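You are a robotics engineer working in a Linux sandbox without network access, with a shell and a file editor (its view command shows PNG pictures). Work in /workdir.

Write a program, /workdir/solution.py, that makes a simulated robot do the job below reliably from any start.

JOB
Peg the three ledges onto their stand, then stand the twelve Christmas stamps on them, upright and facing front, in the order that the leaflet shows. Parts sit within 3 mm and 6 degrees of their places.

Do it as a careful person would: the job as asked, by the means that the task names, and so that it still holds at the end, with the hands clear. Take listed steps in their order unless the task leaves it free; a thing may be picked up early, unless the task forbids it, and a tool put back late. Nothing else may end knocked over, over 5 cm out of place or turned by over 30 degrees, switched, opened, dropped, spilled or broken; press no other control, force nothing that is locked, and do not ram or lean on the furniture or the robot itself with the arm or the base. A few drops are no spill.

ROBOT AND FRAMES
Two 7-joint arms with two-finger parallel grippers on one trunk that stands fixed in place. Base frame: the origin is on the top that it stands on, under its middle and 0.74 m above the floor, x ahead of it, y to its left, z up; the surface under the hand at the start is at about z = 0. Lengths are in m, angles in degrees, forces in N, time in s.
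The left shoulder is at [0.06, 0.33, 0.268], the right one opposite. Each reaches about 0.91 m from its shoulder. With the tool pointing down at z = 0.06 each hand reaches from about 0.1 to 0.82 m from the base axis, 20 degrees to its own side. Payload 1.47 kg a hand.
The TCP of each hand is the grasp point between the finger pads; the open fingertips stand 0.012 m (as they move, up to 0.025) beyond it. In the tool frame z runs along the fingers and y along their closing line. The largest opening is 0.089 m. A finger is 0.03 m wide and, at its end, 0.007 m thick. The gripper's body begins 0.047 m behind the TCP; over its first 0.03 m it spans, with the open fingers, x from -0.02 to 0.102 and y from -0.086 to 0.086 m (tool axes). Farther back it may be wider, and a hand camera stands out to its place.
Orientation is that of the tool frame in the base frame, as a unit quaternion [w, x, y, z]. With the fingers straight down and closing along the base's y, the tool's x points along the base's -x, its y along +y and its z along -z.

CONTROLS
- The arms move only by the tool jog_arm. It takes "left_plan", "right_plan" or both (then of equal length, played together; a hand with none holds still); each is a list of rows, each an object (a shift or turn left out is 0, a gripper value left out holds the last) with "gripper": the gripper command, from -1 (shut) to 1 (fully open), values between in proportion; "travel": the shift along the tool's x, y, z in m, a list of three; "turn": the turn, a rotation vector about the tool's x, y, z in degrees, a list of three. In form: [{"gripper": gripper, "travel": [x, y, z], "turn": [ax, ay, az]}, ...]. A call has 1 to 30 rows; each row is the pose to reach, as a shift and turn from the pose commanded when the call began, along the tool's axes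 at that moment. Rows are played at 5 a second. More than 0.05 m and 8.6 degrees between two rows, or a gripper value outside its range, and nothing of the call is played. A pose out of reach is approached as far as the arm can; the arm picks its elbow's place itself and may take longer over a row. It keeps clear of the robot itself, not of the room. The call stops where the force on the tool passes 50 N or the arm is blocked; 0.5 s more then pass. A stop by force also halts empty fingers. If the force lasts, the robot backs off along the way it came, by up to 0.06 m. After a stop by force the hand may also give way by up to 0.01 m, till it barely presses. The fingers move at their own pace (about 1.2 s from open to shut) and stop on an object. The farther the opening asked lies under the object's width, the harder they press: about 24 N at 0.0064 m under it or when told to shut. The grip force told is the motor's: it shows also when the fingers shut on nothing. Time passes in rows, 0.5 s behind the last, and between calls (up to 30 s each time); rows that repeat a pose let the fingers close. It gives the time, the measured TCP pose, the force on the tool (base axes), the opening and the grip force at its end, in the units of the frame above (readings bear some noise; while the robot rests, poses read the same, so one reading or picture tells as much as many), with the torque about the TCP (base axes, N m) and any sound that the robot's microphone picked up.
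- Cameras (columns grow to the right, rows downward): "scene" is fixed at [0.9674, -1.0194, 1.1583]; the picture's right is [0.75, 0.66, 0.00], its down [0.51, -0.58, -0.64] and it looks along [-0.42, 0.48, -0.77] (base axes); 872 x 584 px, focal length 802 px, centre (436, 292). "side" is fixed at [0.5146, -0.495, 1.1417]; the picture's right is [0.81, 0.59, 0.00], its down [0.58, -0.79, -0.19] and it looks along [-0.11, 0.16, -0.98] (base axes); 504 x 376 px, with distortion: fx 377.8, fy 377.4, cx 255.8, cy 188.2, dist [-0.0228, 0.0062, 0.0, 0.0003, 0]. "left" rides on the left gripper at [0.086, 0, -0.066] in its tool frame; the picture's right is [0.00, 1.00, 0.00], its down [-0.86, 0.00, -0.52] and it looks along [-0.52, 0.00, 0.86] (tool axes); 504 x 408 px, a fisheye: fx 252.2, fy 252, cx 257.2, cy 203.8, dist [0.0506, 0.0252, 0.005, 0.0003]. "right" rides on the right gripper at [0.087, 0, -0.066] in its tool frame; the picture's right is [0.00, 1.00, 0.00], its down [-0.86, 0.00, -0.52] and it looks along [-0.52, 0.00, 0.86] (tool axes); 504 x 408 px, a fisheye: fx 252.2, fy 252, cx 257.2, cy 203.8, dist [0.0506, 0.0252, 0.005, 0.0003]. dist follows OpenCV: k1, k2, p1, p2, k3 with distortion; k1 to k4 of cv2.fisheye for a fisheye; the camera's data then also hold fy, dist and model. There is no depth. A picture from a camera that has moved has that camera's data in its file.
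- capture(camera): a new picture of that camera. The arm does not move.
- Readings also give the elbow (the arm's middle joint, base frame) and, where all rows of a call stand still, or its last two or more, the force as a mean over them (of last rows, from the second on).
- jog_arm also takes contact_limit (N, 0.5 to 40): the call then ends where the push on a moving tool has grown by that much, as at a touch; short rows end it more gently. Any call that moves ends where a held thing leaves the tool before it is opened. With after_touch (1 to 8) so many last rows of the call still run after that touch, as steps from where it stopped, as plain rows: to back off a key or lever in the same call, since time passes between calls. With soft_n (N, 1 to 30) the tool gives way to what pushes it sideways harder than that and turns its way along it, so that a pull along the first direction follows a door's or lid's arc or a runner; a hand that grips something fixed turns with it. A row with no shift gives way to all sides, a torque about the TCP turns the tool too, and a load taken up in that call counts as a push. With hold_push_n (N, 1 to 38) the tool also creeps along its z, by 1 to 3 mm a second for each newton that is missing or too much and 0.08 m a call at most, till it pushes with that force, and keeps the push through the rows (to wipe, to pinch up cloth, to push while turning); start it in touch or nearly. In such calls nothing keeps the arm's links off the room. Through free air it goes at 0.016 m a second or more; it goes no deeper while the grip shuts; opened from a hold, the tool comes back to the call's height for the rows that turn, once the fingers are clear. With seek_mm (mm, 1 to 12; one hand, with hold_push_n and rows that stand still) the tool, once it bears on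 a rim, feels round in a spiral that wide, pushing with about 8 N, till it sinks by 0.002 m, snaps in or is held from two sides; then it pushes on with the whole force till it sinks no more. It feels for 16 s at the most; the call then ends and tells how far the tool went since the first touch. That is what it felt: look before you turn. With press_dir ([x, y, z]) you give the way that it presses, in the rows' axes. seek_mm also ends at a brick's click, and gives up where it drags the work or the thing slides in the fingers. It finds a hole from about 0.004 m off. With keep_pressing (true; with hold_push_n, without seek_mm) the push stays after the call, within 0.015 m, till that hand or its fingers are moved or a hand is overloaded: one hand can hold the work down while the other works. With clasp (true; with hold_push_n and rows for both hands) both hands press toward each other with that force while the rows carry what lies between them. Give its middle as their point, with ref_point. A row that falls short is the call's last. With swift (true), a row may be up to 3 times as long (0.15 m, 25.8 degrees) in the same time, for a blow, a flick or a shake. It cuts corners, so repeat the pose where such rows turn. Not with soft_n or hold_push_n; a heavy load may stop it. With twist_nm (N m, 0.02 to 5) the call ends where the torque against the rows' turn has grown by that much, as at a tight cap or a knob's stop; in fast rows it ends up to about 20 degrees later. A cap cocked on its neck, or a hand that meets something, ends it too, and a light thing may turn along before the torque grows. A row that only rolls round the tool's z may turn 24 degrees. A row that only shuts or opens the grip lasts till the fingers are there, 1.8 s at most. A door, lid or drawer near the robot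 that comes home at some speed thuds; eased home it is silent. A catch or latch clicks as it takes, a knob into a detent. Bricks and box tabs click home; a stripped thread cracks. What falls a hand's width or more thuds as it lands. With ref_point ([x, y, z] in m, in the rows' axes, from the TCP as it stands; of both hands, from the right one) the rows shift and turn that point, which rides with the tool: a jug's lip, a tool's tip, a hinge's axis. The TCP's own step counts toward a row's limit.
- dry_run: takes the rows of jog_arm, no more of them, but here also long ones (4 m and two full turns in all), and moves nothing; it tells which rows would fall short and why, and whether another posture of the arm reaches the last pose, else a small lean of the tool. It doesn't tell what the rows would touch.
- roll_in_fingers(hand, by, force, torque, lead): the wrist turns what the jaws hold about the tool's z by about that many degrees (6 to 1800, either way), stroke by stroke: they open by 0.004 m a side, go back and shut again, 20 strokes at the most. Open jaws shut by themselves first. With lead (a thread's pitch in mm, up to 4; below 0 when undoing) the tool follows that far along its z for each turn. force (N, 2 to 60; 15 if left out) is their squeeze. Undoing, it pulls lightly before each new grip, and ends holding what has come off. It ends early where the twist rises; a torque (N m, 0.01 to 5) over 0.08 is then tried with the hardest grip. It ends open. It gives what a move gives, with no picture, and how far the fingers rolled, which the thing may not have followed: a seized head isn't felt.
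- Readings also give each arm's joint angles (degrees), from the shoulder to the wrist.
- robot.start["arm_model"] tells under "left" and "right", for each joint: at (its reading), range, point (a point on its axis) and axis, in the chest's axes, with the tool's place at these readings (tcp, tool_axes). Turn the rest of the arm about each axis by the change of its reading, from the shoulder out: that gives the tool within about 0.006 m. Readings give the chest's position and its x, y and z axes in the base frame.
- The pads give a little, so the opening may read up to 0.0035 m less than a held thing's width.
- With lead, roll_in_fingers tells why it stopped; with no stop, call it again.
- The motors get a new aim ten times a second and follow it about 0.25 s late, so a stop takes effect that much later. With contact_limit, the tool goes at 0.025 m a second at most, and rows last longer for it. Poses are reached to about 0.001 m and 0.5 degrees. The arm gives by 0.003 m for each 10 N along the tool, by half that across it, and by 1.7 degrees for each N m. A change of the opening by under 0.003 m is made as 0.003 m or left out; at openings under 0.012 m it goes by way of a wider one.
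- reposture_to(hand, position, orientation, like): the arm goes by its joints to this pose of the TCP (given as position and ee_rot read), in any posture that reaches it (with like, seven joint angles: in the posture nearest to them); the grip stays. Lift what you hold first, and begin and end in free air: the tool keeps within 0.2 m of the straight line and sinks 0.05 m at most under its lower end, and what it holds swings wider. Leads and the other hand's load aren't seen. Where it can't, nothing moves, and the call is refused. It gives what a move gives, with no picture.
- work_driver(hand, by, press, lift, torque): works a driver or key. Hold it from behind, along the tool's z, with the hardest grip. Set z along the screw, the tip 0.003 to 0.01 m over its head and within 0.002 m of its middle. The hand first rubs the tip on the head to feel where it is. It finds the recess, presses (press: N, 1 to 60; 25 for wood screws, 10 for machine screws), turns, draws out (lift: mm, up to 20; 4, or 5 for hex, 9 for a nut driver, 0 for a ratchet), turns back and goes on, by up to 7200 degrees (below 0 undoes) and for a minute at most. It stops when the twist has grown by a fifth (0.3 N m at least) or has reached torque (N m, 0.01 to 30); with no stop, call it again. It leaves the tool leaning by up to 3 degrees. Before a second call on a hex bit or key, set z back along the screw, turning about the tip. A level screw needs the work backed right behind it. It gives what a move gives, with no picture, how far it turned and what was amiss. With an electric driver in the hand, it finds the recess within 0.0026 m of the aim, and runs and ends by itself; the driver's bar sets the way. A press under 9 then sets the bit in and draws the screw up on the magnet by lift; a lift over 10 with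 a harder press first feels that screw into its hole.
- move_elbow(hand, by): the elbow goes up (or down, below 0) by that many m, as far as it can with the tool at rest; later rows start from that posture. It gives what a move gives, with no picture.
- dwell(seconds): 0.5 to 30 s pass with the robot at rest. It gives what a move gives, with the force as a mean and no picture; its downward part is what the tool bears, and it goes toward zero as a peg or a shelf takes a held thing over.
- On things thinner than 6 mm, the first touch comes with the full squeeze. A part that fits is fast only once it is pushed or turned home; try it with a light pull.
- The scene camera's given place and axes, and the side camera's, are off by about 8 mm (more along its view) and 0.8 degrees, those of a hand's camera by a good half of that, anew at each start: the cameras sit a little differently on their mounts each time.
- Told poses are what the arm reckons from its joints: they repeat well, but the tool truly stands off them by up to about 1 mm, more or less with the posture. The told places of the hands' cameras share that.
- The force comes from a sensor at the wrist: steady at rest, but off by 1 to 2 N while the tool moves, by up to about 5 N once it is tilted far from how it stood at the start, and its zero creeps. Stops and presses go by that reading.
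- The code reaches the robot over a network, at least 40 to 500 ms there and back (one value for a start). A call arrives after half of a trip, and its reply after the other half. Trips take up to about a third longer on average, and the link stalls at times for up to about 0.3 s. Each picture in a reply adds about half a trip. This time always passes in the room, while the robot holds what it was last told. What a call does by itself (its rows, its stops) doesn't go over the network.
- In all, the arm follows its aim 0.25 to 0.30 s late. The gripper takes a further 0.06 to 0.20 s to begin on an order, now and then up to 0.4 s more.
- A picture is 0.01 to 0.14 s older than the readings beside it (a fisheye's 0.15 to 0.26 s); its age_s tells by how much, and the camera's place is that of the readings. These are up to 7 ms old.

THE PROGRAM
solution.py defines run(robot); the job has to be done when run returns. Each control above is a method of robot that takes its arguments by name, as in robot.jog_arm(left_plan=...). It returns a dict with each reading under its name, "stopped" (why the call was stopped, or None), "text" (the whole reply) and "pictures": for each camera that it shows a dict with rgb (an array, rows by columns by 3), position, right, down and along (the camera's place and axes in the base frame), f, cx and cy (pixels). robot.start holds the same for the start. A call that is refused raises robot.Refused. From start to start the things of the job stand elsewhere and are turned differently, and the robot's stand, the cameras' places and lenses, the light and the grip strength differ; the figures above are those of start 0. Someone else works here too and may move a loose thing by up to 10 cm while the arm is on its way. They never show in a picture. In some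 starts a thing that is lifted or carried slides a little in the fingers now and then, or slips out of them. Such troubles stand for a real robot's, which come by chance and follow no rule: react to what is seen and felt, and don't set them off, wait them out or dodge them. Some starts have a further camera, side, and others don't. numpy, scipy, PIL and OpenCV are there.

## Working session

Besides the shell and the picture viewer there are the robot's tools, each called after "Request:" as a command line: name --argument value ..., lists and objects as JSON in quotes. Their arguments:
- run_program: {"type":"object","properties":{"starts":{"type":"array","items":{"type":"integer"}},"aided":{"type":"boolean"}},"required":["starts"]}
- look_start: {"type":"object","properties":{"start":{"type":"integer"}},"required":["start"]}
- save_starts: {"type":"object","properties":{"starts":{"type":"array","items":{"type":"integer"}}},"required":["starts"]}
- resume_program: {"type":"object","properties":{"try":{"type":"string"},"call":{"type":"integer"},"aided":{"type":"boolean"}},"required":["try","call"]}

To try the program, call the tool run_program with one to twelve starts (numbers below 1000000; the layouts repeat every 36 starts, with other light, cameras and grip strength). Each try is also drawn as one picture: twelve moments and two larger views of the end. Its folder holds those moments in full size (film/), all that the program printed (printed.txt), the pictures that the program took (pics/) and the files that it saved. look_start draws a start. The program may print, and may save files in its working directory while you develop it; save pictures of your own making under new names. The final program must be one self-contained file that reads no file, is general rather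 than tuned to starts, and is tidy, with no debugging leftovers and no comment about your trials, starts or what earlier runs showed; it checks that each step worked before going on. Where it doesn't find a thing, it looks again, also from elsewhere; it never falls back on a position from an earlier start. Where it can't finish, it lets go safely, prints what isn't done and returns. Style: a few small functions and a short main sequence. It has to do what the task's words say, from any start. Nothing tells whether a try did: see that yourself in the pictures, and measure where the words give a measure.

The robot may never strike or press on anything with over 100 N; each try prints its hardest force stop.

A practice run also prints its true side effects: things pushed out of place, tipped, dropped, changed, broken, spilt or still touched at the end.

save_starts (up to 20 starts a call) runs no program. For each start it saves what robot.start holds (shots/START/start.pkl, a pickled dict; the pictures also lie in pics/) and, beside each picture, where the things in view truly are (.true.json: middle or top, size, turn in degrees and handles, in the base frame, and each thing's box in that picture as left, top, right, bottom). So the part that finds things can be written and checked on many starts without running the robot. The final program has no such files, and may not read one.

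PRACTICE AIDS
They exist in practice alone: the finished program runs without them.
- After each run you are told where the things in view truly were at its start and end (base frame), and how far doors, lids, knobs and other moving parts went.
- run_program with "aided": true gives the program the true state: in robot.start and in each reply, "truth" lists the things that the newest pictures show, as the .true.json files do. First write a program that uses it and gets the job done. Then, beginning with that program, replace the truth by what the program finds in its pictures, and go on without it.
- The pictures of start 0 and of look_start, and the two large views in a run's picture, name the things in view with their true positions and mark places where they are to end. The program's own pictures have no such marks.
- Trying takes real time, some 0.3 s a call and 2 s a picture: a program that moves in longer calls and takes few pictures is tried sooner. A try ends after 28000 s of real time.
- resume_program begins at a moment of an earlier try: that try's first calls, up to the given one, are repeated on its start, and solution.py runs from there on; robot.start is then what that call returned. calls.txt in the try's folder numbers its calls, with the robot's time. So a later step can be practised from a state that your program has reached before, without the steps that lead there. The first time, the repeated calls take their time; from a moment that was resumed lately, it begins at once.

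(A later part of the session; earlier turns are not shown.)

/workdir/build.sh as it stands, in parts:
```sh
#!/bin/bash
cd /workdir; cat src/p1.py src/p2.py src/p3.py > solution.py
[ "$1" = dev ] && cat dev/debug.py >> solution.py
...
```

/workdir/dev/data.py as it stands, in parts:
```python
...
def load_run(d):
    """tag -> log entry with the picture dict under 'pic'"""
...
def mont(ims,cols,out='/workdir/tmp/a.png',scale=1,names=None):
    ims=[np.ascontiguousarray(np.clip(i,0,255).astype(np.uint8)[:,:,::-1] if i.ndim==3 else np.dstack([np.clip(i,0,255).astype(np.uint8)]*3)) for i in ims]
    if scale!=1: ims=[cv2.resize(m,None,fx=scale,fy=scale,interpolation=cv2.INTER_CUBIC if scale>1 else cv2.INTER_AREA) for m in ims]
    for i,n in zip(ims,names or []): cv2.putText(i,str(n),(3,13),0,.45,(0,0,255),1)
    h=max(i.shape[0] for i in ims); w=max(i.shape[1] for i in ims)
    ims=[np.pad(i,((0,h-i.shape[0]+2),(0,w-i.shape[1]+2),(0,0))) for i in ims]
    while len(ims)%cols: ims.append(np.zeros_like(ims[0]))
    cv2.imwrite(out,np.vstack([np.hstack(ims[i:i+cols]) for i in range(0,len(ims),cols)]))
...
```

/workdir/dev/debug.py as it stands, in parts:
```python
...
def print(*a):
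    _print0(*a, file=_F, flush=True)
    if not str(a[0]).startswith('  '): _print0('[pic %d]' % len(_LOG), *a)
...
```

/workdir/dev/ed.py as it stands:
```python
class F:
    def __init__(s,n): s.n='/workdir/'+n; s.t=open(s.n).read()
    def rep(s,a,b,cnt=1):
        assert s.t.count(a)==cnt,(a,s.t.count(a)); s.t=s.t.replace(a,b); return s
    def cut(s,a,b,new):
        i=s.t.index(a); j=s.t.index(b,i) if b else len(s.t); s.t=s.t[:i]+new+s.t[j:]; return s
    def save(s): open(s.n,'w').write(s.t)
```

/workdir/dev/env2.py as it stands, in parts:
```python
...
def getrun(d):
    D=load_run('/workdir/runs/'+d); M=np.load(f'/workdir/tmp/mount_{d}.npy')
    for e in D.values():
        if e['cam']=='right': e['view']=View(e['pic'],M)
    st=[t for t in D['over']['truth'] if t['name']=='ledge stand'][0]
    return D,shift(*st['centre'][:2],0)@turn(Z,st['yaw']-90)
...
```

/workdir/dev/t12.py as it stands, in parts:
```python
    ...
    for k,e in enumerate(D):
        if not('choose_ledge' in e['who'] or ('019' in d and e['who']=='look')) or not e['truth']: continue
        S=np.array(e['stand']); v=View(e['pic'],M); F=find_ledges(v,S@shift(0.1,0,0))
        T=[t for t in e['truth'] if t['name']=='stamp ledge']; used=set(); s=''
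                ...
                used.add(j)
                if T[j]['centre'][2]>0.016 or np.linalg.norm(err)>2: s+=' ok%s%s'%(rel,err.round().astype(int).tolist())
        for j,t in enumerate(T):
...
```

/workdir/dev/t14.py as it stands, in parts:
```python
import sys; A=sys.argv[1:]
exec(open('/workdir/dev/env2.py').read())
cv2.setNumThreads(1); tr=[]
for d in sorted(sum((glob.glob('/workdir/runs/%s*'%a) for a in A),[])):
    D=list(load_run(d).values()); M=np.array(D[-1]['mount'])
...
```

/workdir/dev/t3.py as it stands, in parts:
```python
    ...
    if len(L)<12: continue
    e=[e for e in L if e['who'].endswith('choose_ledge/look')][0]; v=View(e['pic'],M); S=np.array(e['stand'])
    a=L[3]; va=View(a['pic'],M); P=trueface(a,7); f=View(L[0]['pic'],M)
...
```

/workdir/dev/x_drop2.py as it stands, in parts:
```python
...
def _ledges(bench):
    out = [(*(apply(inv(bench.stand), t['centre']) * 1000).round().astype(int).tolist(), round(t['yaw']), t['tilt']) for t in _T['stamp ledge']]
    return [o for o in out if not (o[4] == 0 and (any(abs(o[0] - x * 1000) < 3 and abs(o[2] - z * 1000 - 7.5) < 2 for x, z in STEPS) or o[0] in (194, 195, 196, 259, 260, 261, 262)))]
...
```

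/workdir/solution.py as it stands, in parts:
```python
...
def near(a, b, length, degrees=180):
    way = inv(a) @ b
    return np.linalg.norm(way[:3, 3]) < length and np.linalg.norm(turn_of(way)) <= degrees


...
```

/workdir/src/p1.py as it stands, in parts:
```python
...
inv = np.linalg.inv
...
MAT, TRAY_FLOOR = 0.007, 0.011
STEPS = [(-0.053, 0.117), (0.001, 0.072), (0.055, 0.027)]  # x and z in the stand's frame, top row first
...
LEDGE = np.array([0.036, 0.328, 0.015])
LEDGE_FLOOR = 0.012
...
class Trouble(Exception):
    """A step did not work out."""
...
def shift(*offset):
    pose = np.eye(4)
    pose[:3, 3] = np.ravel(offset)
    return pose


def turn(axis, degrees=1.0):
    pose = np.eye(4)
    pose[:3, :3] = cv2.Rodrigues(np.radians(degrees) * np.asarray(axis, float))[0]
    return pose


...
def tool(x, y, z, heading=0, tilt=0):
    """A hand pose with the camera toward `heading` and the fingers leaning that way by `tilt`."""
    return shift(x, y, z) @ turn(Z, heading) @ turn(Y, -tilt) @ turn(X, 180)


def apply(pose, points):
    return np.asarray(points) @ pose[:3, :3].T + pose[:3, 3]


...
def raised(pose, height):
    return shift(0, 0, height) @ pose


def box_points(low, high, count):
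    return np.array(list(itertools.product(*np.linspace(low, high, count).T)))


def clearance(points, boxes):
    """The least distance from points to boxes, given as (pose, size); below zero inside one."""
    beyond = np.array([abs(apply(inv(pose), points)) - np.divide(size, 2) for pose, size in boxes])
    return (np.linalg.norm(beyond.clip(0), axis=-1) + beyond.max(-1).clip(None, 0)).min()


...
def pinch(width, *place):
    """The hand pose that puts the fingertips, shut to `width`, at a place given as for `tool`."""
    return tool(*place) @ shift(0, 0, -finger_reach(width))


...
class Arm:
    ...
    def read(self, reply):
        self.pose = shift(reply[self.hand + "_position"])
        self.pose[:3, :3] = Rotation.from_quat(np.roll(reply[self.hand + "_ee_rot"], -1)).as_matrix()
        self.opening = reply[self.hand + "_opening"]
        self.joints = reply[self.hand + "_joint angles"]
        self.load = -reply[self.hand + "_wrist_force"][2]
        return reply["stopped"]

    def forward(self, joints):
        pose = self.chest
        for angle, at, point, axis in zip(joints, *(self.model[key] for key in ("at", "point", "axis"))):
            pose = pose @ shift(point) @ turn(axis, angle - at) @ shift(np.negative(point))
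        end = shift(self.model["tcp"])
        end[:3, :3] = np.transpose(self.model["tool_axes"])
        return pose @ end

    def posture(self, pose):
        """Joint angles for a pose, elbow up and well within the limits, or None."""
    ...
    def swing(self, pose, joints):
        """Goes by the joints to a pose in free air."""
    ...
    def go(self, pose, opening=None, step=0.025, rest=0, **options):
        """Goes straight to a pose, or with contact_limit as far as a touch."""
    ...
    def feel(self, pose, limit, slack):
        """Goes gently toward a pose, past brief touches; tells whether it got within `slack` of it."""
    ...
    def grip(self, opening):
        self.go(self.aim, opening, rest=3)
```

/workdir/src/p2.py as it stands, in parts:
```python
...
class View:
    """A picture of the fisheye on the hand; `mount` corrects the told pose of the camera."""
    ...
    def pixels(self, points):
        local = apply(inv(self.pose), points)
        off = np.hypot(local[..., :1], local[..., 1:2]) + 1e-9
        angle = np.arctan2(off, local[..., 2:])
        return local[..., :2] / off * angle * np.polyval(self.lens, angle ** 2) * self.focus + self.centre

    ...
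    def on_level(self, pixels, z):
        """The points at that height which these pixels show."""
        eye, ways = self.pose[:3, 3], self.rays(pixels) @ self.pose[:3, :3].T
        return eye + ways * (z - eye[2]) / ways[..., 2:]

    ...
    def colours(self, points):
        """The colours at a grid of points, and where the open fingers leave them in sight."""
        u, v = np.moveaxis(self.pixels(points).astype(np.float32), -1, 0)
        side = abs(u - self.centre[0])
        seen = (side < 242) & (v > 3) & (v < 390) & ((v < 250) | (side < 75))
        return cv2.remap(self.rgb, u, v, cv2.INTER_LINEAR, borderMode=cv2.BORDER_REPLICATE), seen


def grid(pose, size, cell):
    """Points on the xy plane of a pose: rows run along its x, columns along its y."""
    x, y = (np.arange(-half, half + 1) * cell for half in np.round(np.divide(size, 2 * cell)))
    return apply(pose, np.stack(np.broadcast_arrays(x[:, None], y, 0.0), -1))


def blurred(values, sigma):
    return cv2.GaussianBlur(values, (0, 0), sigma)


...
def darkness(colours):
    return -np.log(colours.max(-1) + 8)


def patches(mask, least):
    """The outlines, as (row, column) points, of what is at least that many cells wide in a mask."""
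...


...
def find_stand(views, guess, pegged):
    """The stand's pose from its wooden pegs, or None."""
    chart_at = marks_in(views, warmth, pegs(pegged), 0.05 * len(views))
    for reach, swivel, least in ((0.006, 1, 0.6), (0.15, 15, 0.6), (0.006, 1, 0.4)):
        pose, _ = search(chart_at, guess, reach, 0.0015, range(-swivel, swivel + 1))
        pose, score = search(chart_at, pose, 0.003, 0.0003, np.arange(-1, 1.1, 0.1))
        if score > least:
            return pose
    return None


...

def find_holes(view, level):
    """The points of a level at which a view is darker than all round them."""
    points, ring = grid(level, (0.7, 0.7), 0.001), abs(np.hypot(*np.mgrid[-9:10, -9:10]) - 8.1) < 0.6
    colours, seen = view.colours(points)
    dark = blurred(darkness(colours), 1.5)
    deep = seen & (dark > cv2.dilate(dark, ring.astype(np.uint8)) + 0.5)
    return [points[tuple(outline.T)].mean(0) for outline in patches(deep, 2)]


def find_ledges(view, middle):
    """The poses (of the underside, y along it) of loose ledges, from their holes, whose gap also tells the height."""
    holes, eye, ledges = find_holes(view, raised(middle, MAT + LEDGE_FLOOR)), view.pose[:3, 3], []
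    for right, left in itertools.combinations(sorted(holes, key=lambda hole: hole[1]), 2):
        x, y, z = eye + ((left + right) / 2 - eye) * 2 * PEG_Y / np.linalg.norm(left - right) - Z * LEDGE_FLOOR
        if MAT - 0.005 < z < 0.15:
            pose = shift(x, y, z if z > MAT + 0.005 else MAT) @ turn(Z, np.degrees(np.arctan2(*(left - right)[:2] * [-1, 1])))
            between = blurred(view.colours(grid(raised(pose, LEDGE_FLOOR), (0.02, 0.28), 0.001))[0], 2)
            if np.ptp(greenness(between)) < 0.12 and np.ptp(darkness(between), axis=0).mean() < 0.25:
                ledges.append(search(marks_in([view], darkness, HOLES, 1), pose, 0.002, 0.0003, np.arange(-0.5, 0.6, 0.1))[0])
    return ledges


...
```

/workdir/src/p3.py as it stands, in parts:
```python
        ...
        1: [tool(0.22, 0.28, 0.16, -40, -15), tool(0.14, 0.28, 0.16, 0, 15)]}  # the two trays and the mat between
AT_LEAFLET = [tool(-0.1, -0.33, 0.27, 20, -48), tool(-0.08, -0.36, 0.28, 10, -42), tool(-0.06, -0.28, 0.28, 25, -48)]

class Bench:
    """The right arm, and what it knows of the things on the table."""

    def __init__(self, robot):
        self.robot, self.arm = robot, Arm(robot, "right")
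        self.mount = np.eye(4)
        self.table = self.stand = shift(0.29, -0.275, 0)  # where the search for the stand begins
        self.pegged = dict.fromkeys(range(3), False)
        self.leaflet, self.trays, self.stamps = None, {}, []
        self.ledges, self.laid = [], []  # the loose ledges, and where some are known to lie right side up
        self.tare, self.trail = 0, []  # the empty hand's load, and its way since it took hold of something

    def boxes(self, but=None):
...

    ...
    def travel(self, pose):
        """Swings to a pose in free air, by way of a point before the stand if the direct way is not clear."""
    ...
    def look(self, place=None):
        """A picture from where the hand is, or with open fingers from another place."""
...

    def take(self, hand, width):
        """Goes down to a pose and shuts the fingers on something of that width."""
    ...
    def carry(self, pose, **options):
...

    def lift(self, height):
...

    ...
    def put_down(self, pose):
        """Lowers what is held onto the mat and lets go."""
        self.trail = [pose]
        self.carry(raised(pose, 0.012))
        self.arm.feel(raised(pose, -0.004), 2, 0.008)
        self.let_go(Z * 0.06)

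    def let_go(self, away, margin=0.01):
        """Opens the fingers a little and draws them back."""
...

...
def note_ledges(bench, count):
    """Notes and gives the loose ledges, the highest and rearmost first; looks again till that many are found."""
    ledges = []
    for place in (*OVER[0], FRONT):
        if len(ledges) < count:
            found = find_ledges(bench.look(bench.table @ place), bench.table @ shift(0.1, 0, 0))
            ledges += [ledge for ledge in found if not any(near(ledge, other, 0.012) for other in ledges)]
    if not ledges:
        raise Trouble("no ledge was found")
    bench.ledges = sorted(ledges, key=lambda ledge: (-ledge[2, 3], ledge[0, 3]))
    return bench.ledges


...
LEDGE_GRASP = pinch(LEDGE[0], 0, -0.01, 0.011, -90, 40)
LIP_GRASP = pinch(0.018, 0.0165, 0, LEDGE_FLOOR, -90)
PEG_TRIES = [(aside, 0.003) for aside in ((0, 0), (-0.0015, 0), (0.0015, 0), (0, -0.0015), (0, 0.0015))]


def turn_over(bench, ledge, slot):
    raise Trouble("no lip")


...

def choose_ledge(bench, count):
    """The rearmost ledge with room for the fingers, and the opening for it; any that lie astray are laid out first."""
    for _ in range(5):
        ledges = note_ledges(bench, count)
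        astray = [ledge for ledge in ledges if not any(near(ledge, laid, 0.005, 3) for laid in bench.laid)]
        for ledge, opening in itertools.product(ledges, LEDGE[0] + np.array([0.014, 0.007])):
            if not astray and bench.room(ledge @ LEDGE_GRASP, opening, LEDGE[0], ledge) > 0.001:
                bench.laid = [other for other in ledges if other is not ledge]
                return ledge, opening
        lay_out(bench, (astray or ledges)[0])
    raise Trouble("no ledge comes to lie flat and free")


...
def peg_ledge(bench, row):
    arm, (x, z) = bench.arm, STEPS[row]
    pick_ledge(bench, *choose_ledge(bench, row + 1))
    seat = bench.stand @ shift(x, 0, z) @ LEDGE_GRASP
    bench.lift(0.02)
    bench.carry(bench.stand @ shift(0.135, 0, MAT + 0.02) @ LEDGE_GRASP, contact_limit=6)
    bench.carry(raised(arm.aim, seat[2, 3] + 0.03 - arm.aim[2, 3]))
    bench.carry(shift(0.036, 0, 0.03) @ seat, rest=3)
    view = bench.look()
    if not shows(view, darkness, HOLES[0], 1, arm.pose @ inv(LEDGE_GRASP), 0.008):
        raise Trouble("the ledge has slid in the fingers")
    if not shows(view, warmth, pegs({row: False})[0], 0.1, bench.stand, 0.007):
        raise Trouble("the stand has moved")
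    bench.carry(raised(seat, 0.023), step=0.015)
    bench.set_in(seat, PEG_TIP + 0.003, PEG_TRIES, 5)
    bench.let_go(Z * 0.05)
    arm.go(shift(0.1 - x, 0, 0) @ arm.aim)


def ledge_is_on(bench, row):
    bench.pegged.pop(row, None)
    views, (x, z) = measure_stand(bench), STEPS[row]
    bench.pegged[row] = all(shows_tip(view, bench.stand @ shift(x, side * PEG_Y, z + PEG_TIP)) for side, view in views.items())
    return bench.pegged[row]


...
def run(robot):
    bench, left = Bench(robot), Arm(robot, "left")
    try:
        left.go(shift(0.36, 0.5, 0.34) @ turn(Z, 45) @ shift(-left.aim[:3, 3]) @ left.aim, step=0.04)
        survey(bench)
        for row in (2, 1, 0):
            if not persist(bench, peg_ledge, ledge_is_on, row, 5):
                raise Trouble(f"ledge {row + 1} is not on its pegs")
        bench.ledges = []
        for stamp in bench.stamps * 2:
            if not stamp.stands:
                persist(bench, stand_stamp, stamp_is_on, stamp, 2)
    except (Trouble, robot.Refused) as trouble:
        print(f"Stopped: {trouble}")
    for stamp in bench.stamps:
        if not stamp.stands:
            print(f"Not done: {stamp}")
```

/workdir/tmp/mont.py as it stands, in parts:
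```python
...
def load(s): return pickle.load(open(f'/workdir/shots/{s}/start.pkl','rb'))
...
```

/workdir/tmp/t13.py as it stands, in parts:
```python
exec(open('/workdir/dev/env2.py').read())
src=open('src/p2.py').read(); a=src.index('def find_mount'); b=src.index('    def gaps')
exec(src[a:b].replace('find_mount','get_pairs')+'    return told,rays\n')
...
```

View /workdir/tmp/a.png

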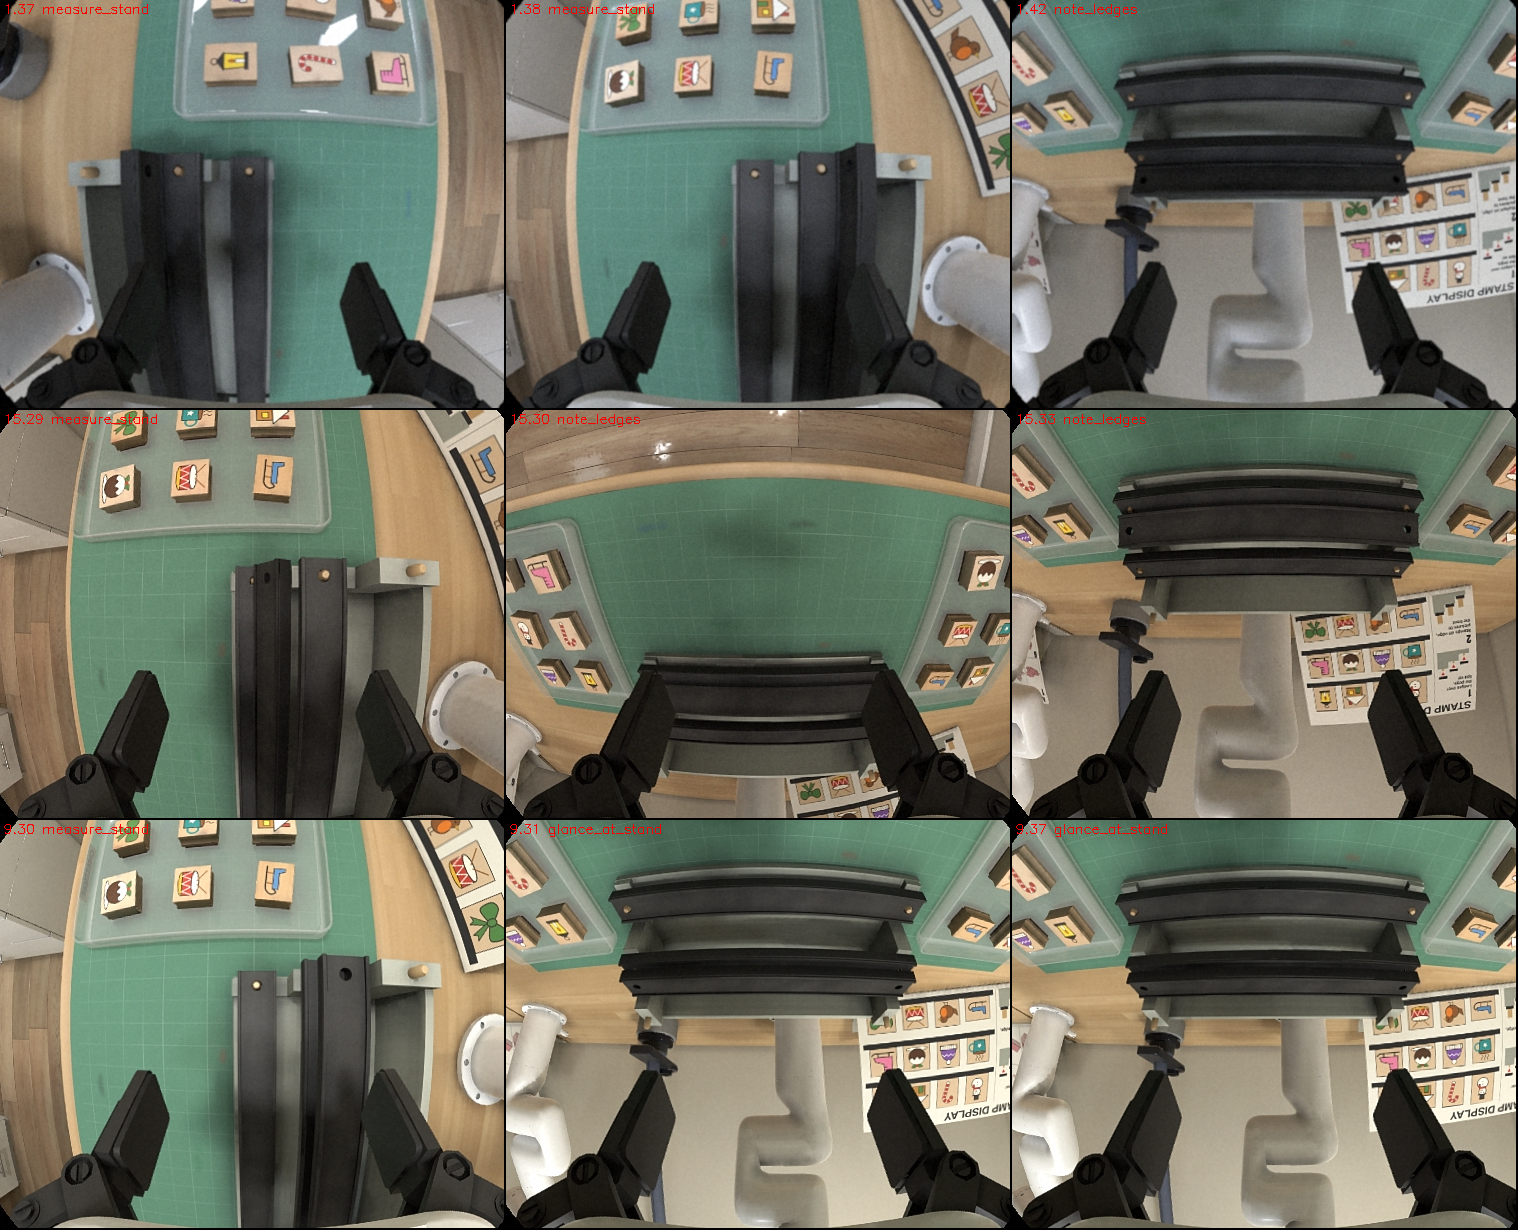

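```bash
cd /workdir && cat > dev/t15.py <<'E'
exec(open('/workdir/dev/env2.py').read())
ims=[]
for d,ks in (('023_start1',(39,42)),('023_start15',(30,33)),('023_start9',(31,)),('023_start7',(18,))):
    D=list(load_run('/workdir/runs/'+d).values()); M=np.array(D[-1]['mount'])
    for k in ks:
        e=D[k]; S=np.array(D[12]['stand']); v=View(e['pic'],M); print(d,k,'eye',apply(inv(S),v.pose[:3,3])*1000)
        level=S@shift(0.1,0,MAT+LEDGE_FLOOR); points=grid(level,(0.7,0.7),0.001); ring=abs(np.hypot(*np.mgrid[-9:10,-9:10])-8.1)<0.6
        col,seen=v.colours(points); dark=blurred(darkness(col),1.5); depth=(dark-cv2.dilate(dark,ring.astype(np.uint8)))*seen
        for o in patches(depth>0.15,2): print('   ',(apply(inv(S),points[tuple(o.T)].mean(0))*1000).round(),round(float(depth[o[:,0].min():o[:,0].max()+1,o[:,1].min():o[:,1].max()+1].max()),2))
        ims.append(np.clip(col[0:420,60:640]*2.2,0,255))
mont(ims,3,scale=.9)
E
python dev/t15.py
```

```text
023_start1 39 eye [288.01  -1.71 266.13]
023_start1 42 eye [228.83  -1.29 239.95]
    [ 12. 282.  19.] 0.45
    [-176. -247.   19.] 0.32
    [-215.   -6.   19.] 0.17
023_start15 30 eye [290.89  -2.09 257.91]
    [-64.  -3.  19.] 0.19
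    [-128.  131.   19.] 0.22
    [-130. -124.   19.] 0.23
023_start15 33 eye [229.41  -1.81 237.67]
    [ 34. 175.  19.] 0.34
    [  34. -174.   19.] 0.28
    [ 10. 281.  19.] 0.45
    [  0. 187.  19.] 0.48
    [   1. -186.   19.] 0.64
    [-53. 143.  19.] 0.17
    [-54.  57.  19.] 0.17
    [-192. -350.   19.] 0.16
023_start9 31 eye [218.65   4.54 242.62]
    [ 13. 283.  19.] 0.44
    [-134. -344.   19.] 0.16
    [-134.  232.   19.] 1.13
    [-136. -235.   19.] 1.61
    [-140. -317.   19.] 0.15
023_start7 18 eye [  47.71 -121.87  286.44]
    [ 262. -154.   19.] 1.78
    [ 197. -150.   19.] 1.35
    [ 100. -150.   19.] 0.62
    [ -74. -138.   19.] 0.22
    [-109. -164.   19.] 0.2
    [-187.  -79.   19.] 0.26
    [-239.  -78.   19.] 0.29
```

View /workdir/tmp/a.png

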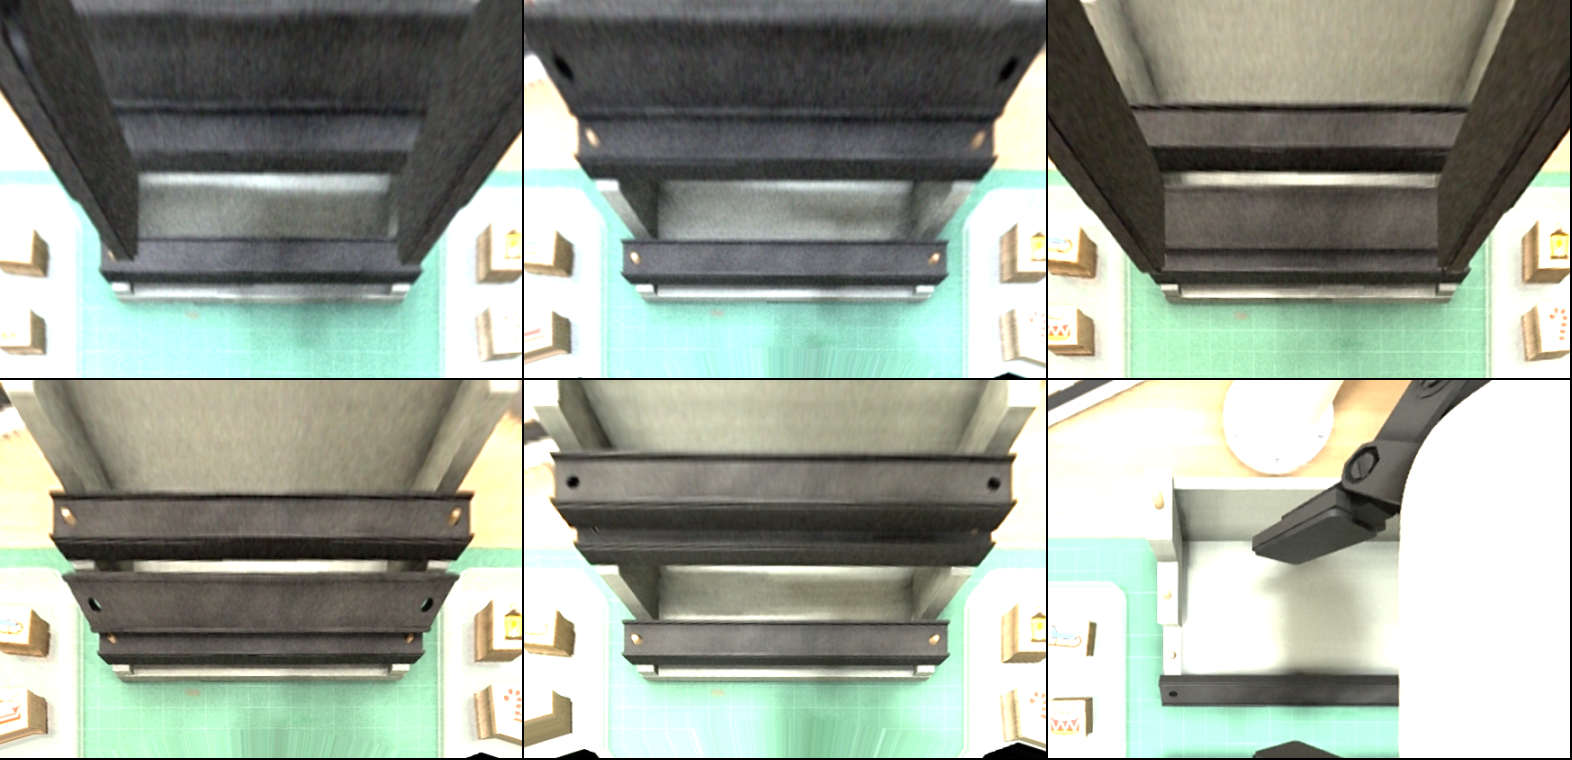

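```bash
cd /workdir && cat > dev/t16.py <<'E'
import sys; A=sys.argv[1:]
exec(open('/workdir/dev/env2.py').read())
cv2.setNumThreads(1)
R=[(1,5),(1,6),(1.3,6),(1,7)]; true={r:[] for r in R}; false={r:[] for r in R}
for d in sorted(sum((glob.glob('/workdir/runs/%s*'%a) for a in A),[])):
    D=list(load_run(d).values()); M=np.array(D[-1]['mount'])
    for k,e in enumerate(D):
        if not(e['who'].endswith(('choose_ledge/look','note_ledges/look','glance_at_stand/look')) or ('019' in d and e['who']=='look')) or not e['truth'] or k==0 or 'stamp' in e['who']: continue
        S=np.array(e['stand']); v=View(e['pic'],M); T=[t for t in e['truth'] if t['name']=='stamp ledge']; fr='F' if v.pose[2,2]>-0.7 else 'M'
        if abs(v.pose[0,0])>0.5: continue
        for sg,r in R:
            ring=abs(np.hypot(*np.mgrid[-8:9,-8:9])-r)<0.6; dark=blurred(darkness(v.rgb),sg); depth=dark-cv2.dilate(dark,ring.astype(np.uint8)); rest=depth.copy()
            for t in T:
                rel=apply(inv(S),t['centre'])*1000
                if any(abs(rel[0]-x*1000)<3 and abs(rel[2]-z*1000-7.5)<2 for x,z in STEPS): continue
                vals=[]
                for y in (-.15,.15):
                    h=apply(shift(t['centre'])@turn(Z,t['yaw']-90),[0,y,.002]); c,rr=v.pixels(h).round().astype(int)
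                    if not v.colours(h[None,None])[1][0,0] or rr<8: continue
                    vals.append(float(depth[rr-7:rr+8,c-7:c+8].max())); rest[rr-7:rr+8,c-7:c+8]=0
                if len(vals)==2: true[sg,r].append((round(min(vals),2),fr,d[14:],k,int(rel[0]),int(rel[2]),t['tilt']))
            false[sg,r].append([len(patches(rest[:250]>th,1)) for th in (0.2,0.3,0.5)])
for r in R:
    t=sorted(x for x in true[r] if x[5]<17); print(r,len(t),[x[0] for x in t[::len(t)//10]],'false',np.mean(false[r],0),np.max(false[r],0))
    print('   off',sorted(set((x[1],x[4],x[5],x[6],x[0]) for x in true[r] if x[5]>=17 and '023' in x[2])))
E
python dev/t16.py 019 021 023; cat > /tmp/r.py <<'E'
exec(open('/workdir/dev/env2.py').read())
class R: start=pickle.load(open('/workdir/shots/0/start.pkl','rb'))
for h in ('left','right'): print(h,R.start['arm_model'][h]['range'])
a=Arm(R,'left')
for sx,sy in ((0.236,-0.337),(0.334,-0.337),(0.236,-0.215),(0.334,-0.215)):
  for x in (0.13,0.26):
    hold=shift(sx+x,sy+0.13,0.15)@turn(X,90)
    print(sx,sy,x,[None if (j:=a.posture(hold@turn(Z,k)@shift(0,0,dz))) is None else j.round().astype(int).tolist() for k,dz in ((180,-0.08),(90,0),(0,0))])
E
python /tmp/r.py
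```

```text
(1, 5) 312 [-0.01, 0.74, 0.85, 0.93, 0.99, 1.06, 1.14, 1.22, 1.27, 1.35, 1.52] false [3.01 2.51 2.  ] [14  8  6]
   off [('F', -20, 105, 82, 0.97), ('F', -19, 105, 82, 0.93), ('F', -11, 95, 0, 0.95), ('F', -11, 95, 0, 1.07), ('F', -8, 95, 0, 1.06), ('F', 17, 95, 0, 1.02), ('F', 38, 58, 57, 1.05), ('F', 39, 58, 57, 0.81), ('M', 38, 58, 57, 0.66), ('M', 39, 58, 57, 0.66), ('M', 56, 50, 0, 0.93), ('M', 91, 25, 44, 1.25), ('M', 92, 24, 40, 1.1)]
(1, 6) 312 [0.0, 1.08, 1.15, 1.22, 1.28, 1.34, 1.4, 1.44, 1.48, 1.53, 1.65] false [3.23 2.62 2.04] [16 11  6]
   off [('F', -20, 105, 82, 1.05), ('F', -19, 105, 82, 1.09), ('F', -11, 95, 0, 0.88), ('F', -11, 95, 0, 1.02), ('F', -8, 95, 0, 0.96), ('F', 17, 95, 0, 1.12), ('F', 38, 58, 57, 1.32), ('F', 39, 58, 57, 1.19), ('M', 38, 58, 57, 0.72), ('M', 39, 58, 57, 0.75), ('M', 56, 50, 0, 0.9), ('M', 91, 25, 44, 1.4), ('M', 92, 24, 40, 1.31)]
(1.3, 6) 312 [-0.03, 0.93, 1.02, 1.09, 1.14, 1.19, 1.24, 1.27, 1.3, 1.36, 1.46] false [2.91 2.45 1.44] [14  9  6]
   off [('F', -20, 105, 82, 0.92), ('F', -19, 105, 82, 0.97), ('F', -11, 95, 0, 0.67), ('F', -11, 95, 0, 0.8), ('F', -8, 95, 0, 0.75), ('F', 17, 95, 0, 0.88), ('F', 38, 58, 57, 1.19), ('F', 39, 58, 57, 1.07), ('M', 38, 58, 57, 0.54), ('M', 39, 58, 57, 0.56), ('M', 56, 50, 0, 0.69), ('M', 91, 25, 44, 1.28), ('M', 92, 24, 40, 1.18)]
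(1, 7) 312 [-0.03, 1.11, 1.2, 1.27, 1.33, 1.38, 1.42, 1.46, 1.49, 1.55, 1.65] false [3.35 2.63 1.81] [16 10  7]
   off [('F', -20, 105, 82, 1.06), ('F', -19, 105, 82, 1.13), ('F', -11, 95, 0, 0.66), ('F', -11, 95, 0, 0.78), ('F', -8, 95, 0, 0.73), ('F', 17, 95, 0, 0.96), ('F', 38, 58, 57, 1.37), ('F', 39, 58, 57, 1.24), ('M', 38, 58, 57, 0.68), ('M', 39, 58, 57, 0.73), ('M', 56, 50, 0, 0.84), ('M', 91, 25, 44, 1.38), ('M', 92, 24, 40, 1.32)]
left [[-175.0, 175.0], [-116.0, 118.0], [-175.0, 175.0], [-3.0, 181.0], [-175.0, 175.0], [-95.0, 178.0], [-175.0, 175.0]]
right [[-175.0, 175.0], [-116.0, 118.0], [-175.0, 175.0], [-3.0, 181.0], [-175.0, 175.0], [-95.0, 178.0], [-175.0, 175.0]]
0.236 -0.337 0.13 [[20, 24, 16, 136, 122, 73, 104], None, None]
0.236 -0.337 0.26 [[20, 36, 9, 114, 112, 73, 116], None, None]
0.334 -0.337 0.13 [[20, 33, 10, 120, 114, 73, 113], None, None]
0.334 -0.337 0.26 [[17, 48, 8, 92, 104, 71, 126], None, None]
0.236 -0.215 0.13 [[16, 17, 1, 148, 106, 85, 105], None, None]
0.236 -0.215 0.26 [[10, 31, 3, 124, 100, 83, 115], None, None]
0.334 -0.215 0.13 [[11, 27, 2, 130, 102, 84, 112], None, None]
0.334 -0.215 0.26 [[9, 43, 2, 102, 97, 83, 125], None, None]
```

```bash
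cd /workdir && cat > /tmp/r.py <<'E'
exec(open('/workdir/dev/env2.py').read())
class R: start=pickle.load(open('/workdir/shots/0/start.pkl','rb'))
a=Arm(R,'left')
for d in (0,-90,-180): print(d,a.forward(np.array([20, 36, 9, 114, 112, 73, 116.+d]))[:3,0])
E
python /tmp/r.py; grep -h "left_joint\|left_position" runs/023_start1/calls.txt | head -3; head -3 runs/023_start1/calls.txt | cut -c1-300; python - <<'E'
import pickle,glob,numpy as np
for f in sorted(glob.glob('/workdir/shots/*/start.pkl'))[:36:5]:
    s=pickle.load(open(f,'rb')); print(s['left_position'],s['left_ee_rot'],s['left_joint angles'])
E
```

```text
0 [-1.    0.    0.01]
-90 [-0.01 -0.01 -1.  ]
-180 [ 1.   -0.   -0.01]
1 3.9 s jog_arm
2 7.6 s reposture_to
3 9.0 s jog_arm
[0.4627, -0.0045, 0.3345] [0.0, 0.0, 1.0, 0.0] [31.1, 9.2, 9.7, 88.5, -1.6, 82.5, -139.2]
[0.3894, -0.0401, 0.284] [0.0, 0.0, 1.0, 0.001] [43.4, 3.4, 5.1, 103.7, -0.3, 73.0, -131.4]
[0.3898, -0.0399, 0.3024] [0.001, 0.0, 1.0, -0.001] [44.1, 3.1, 4.3, 101.1, -0.3, 75.8, -131.5]
[0.5139, -0.0144, 0.2742] [0.0, 0.0, 1.0, 0.0] [19.5, 19.7, 21.8, 85.4, -7.4, 76.4, -138.1]
[0.462, 0.027, 0.3117] [0.0, 0.0, 1.0, 0.0] [27.9, 4.7, 9.6, 97.6, -0.8, 77.7, -142.4]
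[0.4626, 0.002, 0.329] [0.0, 0.0, 1.0, 0.0] [30.9, 8.2, 9.0, 90.6, -1.3, 81.4, -139.9]
[0.3898, -0.0347, 0.293] [0.0, 0.002, 1.0, 0.0] [43.5, 2.5, 4.5, 103.3, -0.2, 74.3, -132.2]
[0.3193, -0.025, 0.3707] [0.0, 0.0, 1.0, 0.0] [15.3, -8.6, 35.0, 101.0, 4.9, 86.1, -130.4]
```

```bash
cd /workdir && python - <<'E'
exec(open('/workdir/dev/ed.py').read())
f=F('src/p2.py')
f.rep('''    for reach, swivel, least in ((0.006, 1, 0.6), (0.15, 15, 0.6), (0.006, 1, 0.4)):''','''    for reach, swivel in ((0.006, 1), (0.15, 15)):''').rep("        if score > least:\n","        if score > 0.55:\n")
f.cut('def find_holes(','    for right, left in itertools.combinations(sorted(holes','''def find_holes(view):
    """The pixels at which a view is darker than all round them."""
    dark, ring = blurred(darkness(view.rgb), 1), abs(np.hypot(*np.mgrid[-6:7, -6:7]) - 6) < 0.6
    return [outline.mean(0)[::-1] for outline in patches(dark > cv2.dilate(dark, ring.astype(np.uint8)) + 0.5, 1)]


def find_ledges(view):
    """The poses (of the underside, y along it) of loose ledges, from their holes, whose gap also tells the height."""
    holes, eye, ledges = [view.on_level(hole, MAT) for hole in find_holes(view)], view.pose[:3, 3], []
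''')
f.save()
f=F('src/p3.py')
f.rep("find_ledges(bench.look(bench.table @ place), bench.table @ shift(0.1, 0, 0))","find_ledges(bench.look(bench.table @ place))")
f.rep('''self.robot, self.arm = robot, Arm(robot, "right")''','''self.robot, self.arm, self.left = robot, Arm(robot, "right"), Arm(robot, "left")''')
f.rep('''"""The right arm, and what it knows of the things on the table."""''','''"""The arms, and what is known of the things on the table."""''')
f.rep('''    bench, left = Bench(robot), Arm(robot, "left")
    try:
        left.go(shift(0.36, 0.5, 0.34) @ turn(Z, 45) @ shift(-left.aim[:3, 3]) @ left.aim, step=0.04)
''','''    bench = Bench(robot)
    try:
        bench.left.go(PARKED, step=0.04)
''')
f.rep("AT_LEAFLET = [","PARKED = tool(0.36, 0.5, 0.34, -135)  # the left hand, out of the way\nAT_LEAFLET = [")
f.rep("self.carry(raised(pose, 0.012))","self.carry(raised(pose, 0.03))")
f.cut('LIP_GRASP = pinch','PEG_TRIES','')
f.cut('def turn_over(','def choose_ledge','''def take_lip(bench, ledge):
    """Takes a ledge by a lip, be it level or leaning back; gives that grasp, or None if it has no lip on top."""
    arm = bench.arm
    for lean, lip in ((0, 0.0165), (50, -0.0165))[:1 if ledge[2, 3] == MAT else 2]:
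        grasp = pinch(0.018, lip, 0, 0, -90)
        hand = raised(ledge, LEDGE_FLOOR) @ turn(Y, lean) @ grasp
        bench.travel(hand @ shift(0, 0, -0.07))
        arm.go(hand @ shift(0, 0, -0.025), 0.018, rest=5)
        arm.feel(hand @ shift(0, 0, 0.008), 3, 0.003)
        arm.grip(0)
        if arm.opening > 0.002:
            bench.trail = [arm.aim]
            return raised(grasp, LEDGE_FLOOR)
        bench.let_go(hand[:3, 2] * -0.07)
    return None


def turn_over(bench, ledge, slot):
    """Takes a ledge by its sides; over the slot, the left hand rolls it by half a turn and hands it back."""
    left, grasp, aloft = bench.left, pinch(LEDGE[0], 0, 0, 0.006, -90), raised(slot, 0.17)
    parked, end = (left.aim, left.joints), aloft @ shift(0, 0.13, LEDGE[2] / 2) @ turn(X, 90)
    bench.arm.go(raised(ledge @ grasp, 0.025), LEDGE[0] + 0.006, rest=5)
    bench.take(ledge @ grasp, LEDGE[0])
    bench.lift(0.01)
    bench.carry(aloft @ grasp)
    try:
        left.go(end @ shift(0, 0, -0.08), 0.05)
        left.feel(end, 6, 0.003)
        left.grip(0)
        if left.opening < 0.01:
            raise Trouble("the left hand did not get it")
        bench.let_go(Z * 0.04)
        for angle in (-90, -180):
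            left.go(end @ turn(Z, angle))
        bench.take(aloft @ grasp, LEDGE[0])
    finally:
        left.grip(0.05)
        left.go(left.aim @ shift(0, 0, -0.08))
        left.swing(*parked)
    bench.put_down(slot @ grasp)


def lay_out(bench, ledge):
    """Lays a ledge right side up where the mat is most free."""
    body = box_points(-LEDGE / 2, LEDGE / 2, 5)
    slot = max((bench.table @ shift(x, 0, MAT) for x in np.arange(0.125, 0.27, 0.005)),
               key=lambda slot: clearance(apply(slot, body), bench.boxes(ledge)))
    grasp = take_lip(bench, ledge)
    if grasp is None:
        return turn_over(bench, ledge, slot)
    bench.carry(shift(0.005, 0, 0.025) @ bench.arm.aim, step=0.01)
    bench.carry(raised(slot, ledge[2, 3] + 0.025) @ grasp)
    bench.put_down(slot @ grasp)
    bench.laid.append(slot)


''')
f.rep("shift(0.036, 0, 0.03) @ seat","shift(0.054, 0, 0.03) @ seat")
f.rep("    bench.pegged.pop(row, None)\n","    bench.pegged[row] = True\n")
f.save()
for n in ('x_drop2','x_drop3'):
    F('dev/%s.py'%n).rep('''bench, left = Bench(robot), Arm(robot, "left")
    left.go(shift(0.36, 0.5, 0.34) @ turn(Z, 45) @ shift(-left.aim[:3, 3]) @ left.aim, step=0.04)''','''bench = Bench(robot); bench.left.go(PARKED, step=0.04)''').save()
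F('dev/t12.py').rep("find_ledges(v,S@shift(0.1,0,0))","find_ledges(v)").rep("'choose_ledge' in e['who'] or","e['who'].endswith(('choose_ledge/look','note_ledges/look')) or").rep("np.linalg.norm(err)>2","np.linalg.norm(err)>3").save()
E
python dev/t12.py 016 018 019 021 023 | cut -c1-150
```

```text
016_start1 11   FALSE[-834, -942, 53]
016_start1 17   FALSE[-835, -943, 52]
016_start1 23   FALSE[-526, -810, 106] FALSE[-893, -993, 43]
016_start11 11   FALSE[-110, -432, 91]
016_start11 17   FALSE[-115, -437, 88]
016_start12 23   FALSE[-282, -437, 31]
018_start22 11   FALSE[-360, -466, 26]
018_start22 23   FALSE[-364, -462, 25]
019_start0 29 FRONT  FALSE[356, -107, 146] FALSE[742, 400, 14]
019_start28 25 FRONT  FALSE[330, -150, 150] FALSE[739, 352, 20]
019_start30 28 FRONT  FALSE[-1006, -1327, 57] FALSE[359, -103, 150]
019_start31 11   FALSE[-366, -440, 24]
019_start31 16 FRONT  FALSE[357, -115, 146] FALSE[729, 353, 21]
019_start31 17   FALSE[-586, -748, 86] FALSE[-365, -438, 25]
019_start31 18   FALSE[-586, -748, 86] FALSE[-365, -438, 25]
019_start31 24   FALSE[-367, -440, 24]
019_start31 29 FRONT  FALSE[-783, -1053, 109] FALSE[-963, -1353, 47] FALSE[356, -118, 144] FALSE[733, 351, 14]
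019_start31 30   FALSE[-591, -751, 85] FALSE[-375, -444, 22]
019_start31 31   FALSE[-591, -751, 85] FALSE[-373, -444, 22]
019_start31 37   FALSE[-598, -754, 84] FALSE[-365, -437, 26]
019_start31 42 FRONT  FALSE[-865, -1149, 97] FALSE[-934, -1328, 51] FALSE[358, -116, 145] ok[136, 2, 14][-3, -2, -1] FALSE[730, 353, 14]
019_start31 43   FALSE[-580, -742, 88] FALSE[-359, -434, 28] ok[136, 2, 14][-3, -2, -1]
019_start31 44   FALSE[-580, -743, 88] FALSE[-359, -434, 28] ok[136, 2, 14][-3, -2, -1]
019_start31 48   FALSE[-369, -444, 22] ok[135, 2, 14][-2, -2, -1]
019_start32 28 FRONT  FALSE[-791, -1066, 105] FALSE[-1028, -1431, 36] FALSE[337, -187, 98]
019_start35 29 FRONT  FALSE[342, -173, 105]
021_start39 11   FALSE[-144, -450, 73]
021_start39 17   FALSE[-150, -455, 70]
021_start39 23   FALSE[-142, -451, 71]
021_start40 16   FALSE[-356, -445, 29]
021_start40 22   FALSE[-657, -831, 71]
021_start40 34   FALSE[-643, -814, 74]
021_start42 11   FALSE[-623, -907, 100]
021_start42 17   FALSE[-646, -928, 96]
021_start42 23   FALSE[-655, -939, 94]
021_start43 16   ok[127, 0, 29][1, 1, 1] MISS[129, 4, 15] t0
021_start43 20   ok[128, -1, 28][0, 1, 0] MISS[131, 3, 15] t0
021_start43 24   ok[128, 0, 29][0, 1, 1] MISS[130, 4, 15] t0
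021_start43 30   ok[128, 0, 28][0, 1, 0] MISS[130, 4, 15] t0
021_start43 31   ok[128, 0, 28][0, 1, 0] MISS[130, 4, 15] t0
021_start43 32   ok[128, 0, 28][0, 2, 0] MISS[130, 4, 15] t0
021_start43 35   ok[118, 0, 29][1, 1, 0] MISS[131, 4, 15] t0
021_start43 36   ok[118, 1, 29][1, 2, 0] MISS[131, 4, 15] t0
021_start43 37   MISS[215, 0, 27] t9
021_start43 40   MISS[227, 12, 25] t9
021_start43 44   MISS[238, 32, 20] t6
021_start43 48   MISS[239, 31, 20] t6
023_start1 11   FALSE[-550, -831, 102] FALSE[-890, -986, 46]
023_start1 12   FALSE[-549, -831, 102]
023_start1 24   MISS[57, 1, 50] t0
023_start1 25   FALSE[-406, -474, 131] FALSE[-352, -451, 138] ok[57, 1, 50][0, 0, 0]
023_start1 26   FALSE[-796, -915, 58]
023_start1 32   FALSE[-835, -935, 52]
023_start1 39   MISS[-20, 1, 105] t82
023_start1 40   FALSE[-409, -470, 131] FALSE[-357, -450, 136] MISS[-20, 1, 105] t82
023_start1 41   FALSE[-228, -393, 152] FALSE[-242, -416, 139] MISS[-20, 1, 105] t82
023_start1 42 FRONT  FALSE[-347, -654, 144] FALSE[354, -124, 138] ok[-16, 0, 102][4, -1, -3]
023_start1 45   FALSE[-828, -931, 55] MISS[-20, 0, 105] t82
023_start1 46   FALSE[-416, -478, 129] FALSE[-360, -454, 137] MISS[-20, 0, 105] t82
023_start1 47   FALSE[-250, -422, 138] MISS[-20, 0, 105] t82
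023_start1 48 FRONT  ok[-15, -1, 101][5, -2, -4]
023_start12 23   FALSE[-297, -451, 22]
023_start12 35   FALSE[-291, -448, 24] MISS[18, -1, 95] t0
023_start12 36   FALSE[-446, -563, 88] MISS[18, -1, 95] t0
023_start12 37   MISS[18, -1, 95] t0
023_start12 38 FRONT  FALSE[-963, -1202, 69] FALSE[-440, -702, 136] FALSE[-134, -375, 14] FALSE[357, -123, 153] ok[18, -1, 94][0, -1, -1]
023_start12 39   FALSE[-292, -451, 24]
023_start15 30   MISS[40, 0, 58] t57
023_start15 31   ok[44, -2, 58][5, -2, 0]
023_start15 32   MISS[40, 0, 58] t57
023_start15 33 FRONT  FALSE[-822, -843, 106] ok[43, -1, 57][3, -1, -1]
023_start15 36   MISS[39, 0, 58] t57
023_start15 37   ok[44, -2, 58][5, -3, 0]
023_start15 38   MISS[39, 0, 58] t57
023_start15 39 FRONT  ok[42, -2, 57][3, -2, -1]
023_start7 19   ok[96, 1, 23][4, 1, -1]
023_start7 22   ok[95, 1, 24][4, 1, -1]
```

```bash
cd /workdir && python - <<'E'
exec(open('/workdir/dev/ed.py').read())
f=F('src/p2.py')
f.rep("def find_ledges(view):","def find_ledges(view, middle):")
f.cut("        if MAT - 0.005 < z < 0.15:","            between = ","""        heading = np.degrees(np.arctan2(right[0] - left[0], left[1] - right[1]))
        pose = shift(x, y, z if z > MAT + 0.005 else MAT) @ turn(Z, heading)
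        if z > MAT - 0.005 and near(pose, middle, 0.25, 60):
""")
f.save()
F('src/p3.py').rep("find_ledges(bench.look(bench.table @ place))","find_ledges(bench.look(bench.table @ place), bench.table @ shift(0.1, 0, 0))").save()
F('dev/t12.py').rep("find_ledges(v)","find_ledges(v,S@shift(0.1,0,0))").save()
E
python dev/t12.py 016 018 019 020 021 023 | grep -c FALSE; sed -n '/^def find_ledges/,/^def shows_tip/p' src/p2.py; ./build.sh dev; cat dev/x_drop2.py >> solution.py
```

```text
75
def find_ledges(view, middle):
    """The poses (of the underside, y along it) of loose ledges, from their holes, whose gap also tells the height."""
    holes, eye, ledges = [view.on_level(hole, MAT) for hole in find_holes(view)], view.pose[:3, 3], []
    for right, left in itertools.combinations(sorted(holes, key=lambda hole: hole[1]), 2):
        x, y, z = eye + ((left + right) / 2 - eye) * 2 * PEG_Y / np.linalg.norm(left - right) - Z * LEDGE_FLOOR
        heading = np.degrees(np.arctan2(right[0] - left[0], left[1] - right[1]))
        pose = shift(x, y, z if z > MAT + 0.005 else MAT) @ turn(Z, heading)
        if z > MAT - 0.005 and near(pose, middle, 0.25, 60):
            between = blurred(view.colours(grid(raised(pose, LEDGE_FLOOR), (0.02, 0.28), 0.001))[0], 2)
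            if np.ptp(greenness(between)) < 0.12 and np.ptp(darkness(between), axis=0).mean() < 0.25:
                ledges.append(search(marks_in([view], darkness, HOLES, 1), pose, 0.002, 0.0003, np.arange(-0.5, 0.6, 0.1))[0])
    return ledges


def shows_tip(view, peg):
1137 solution.py
```

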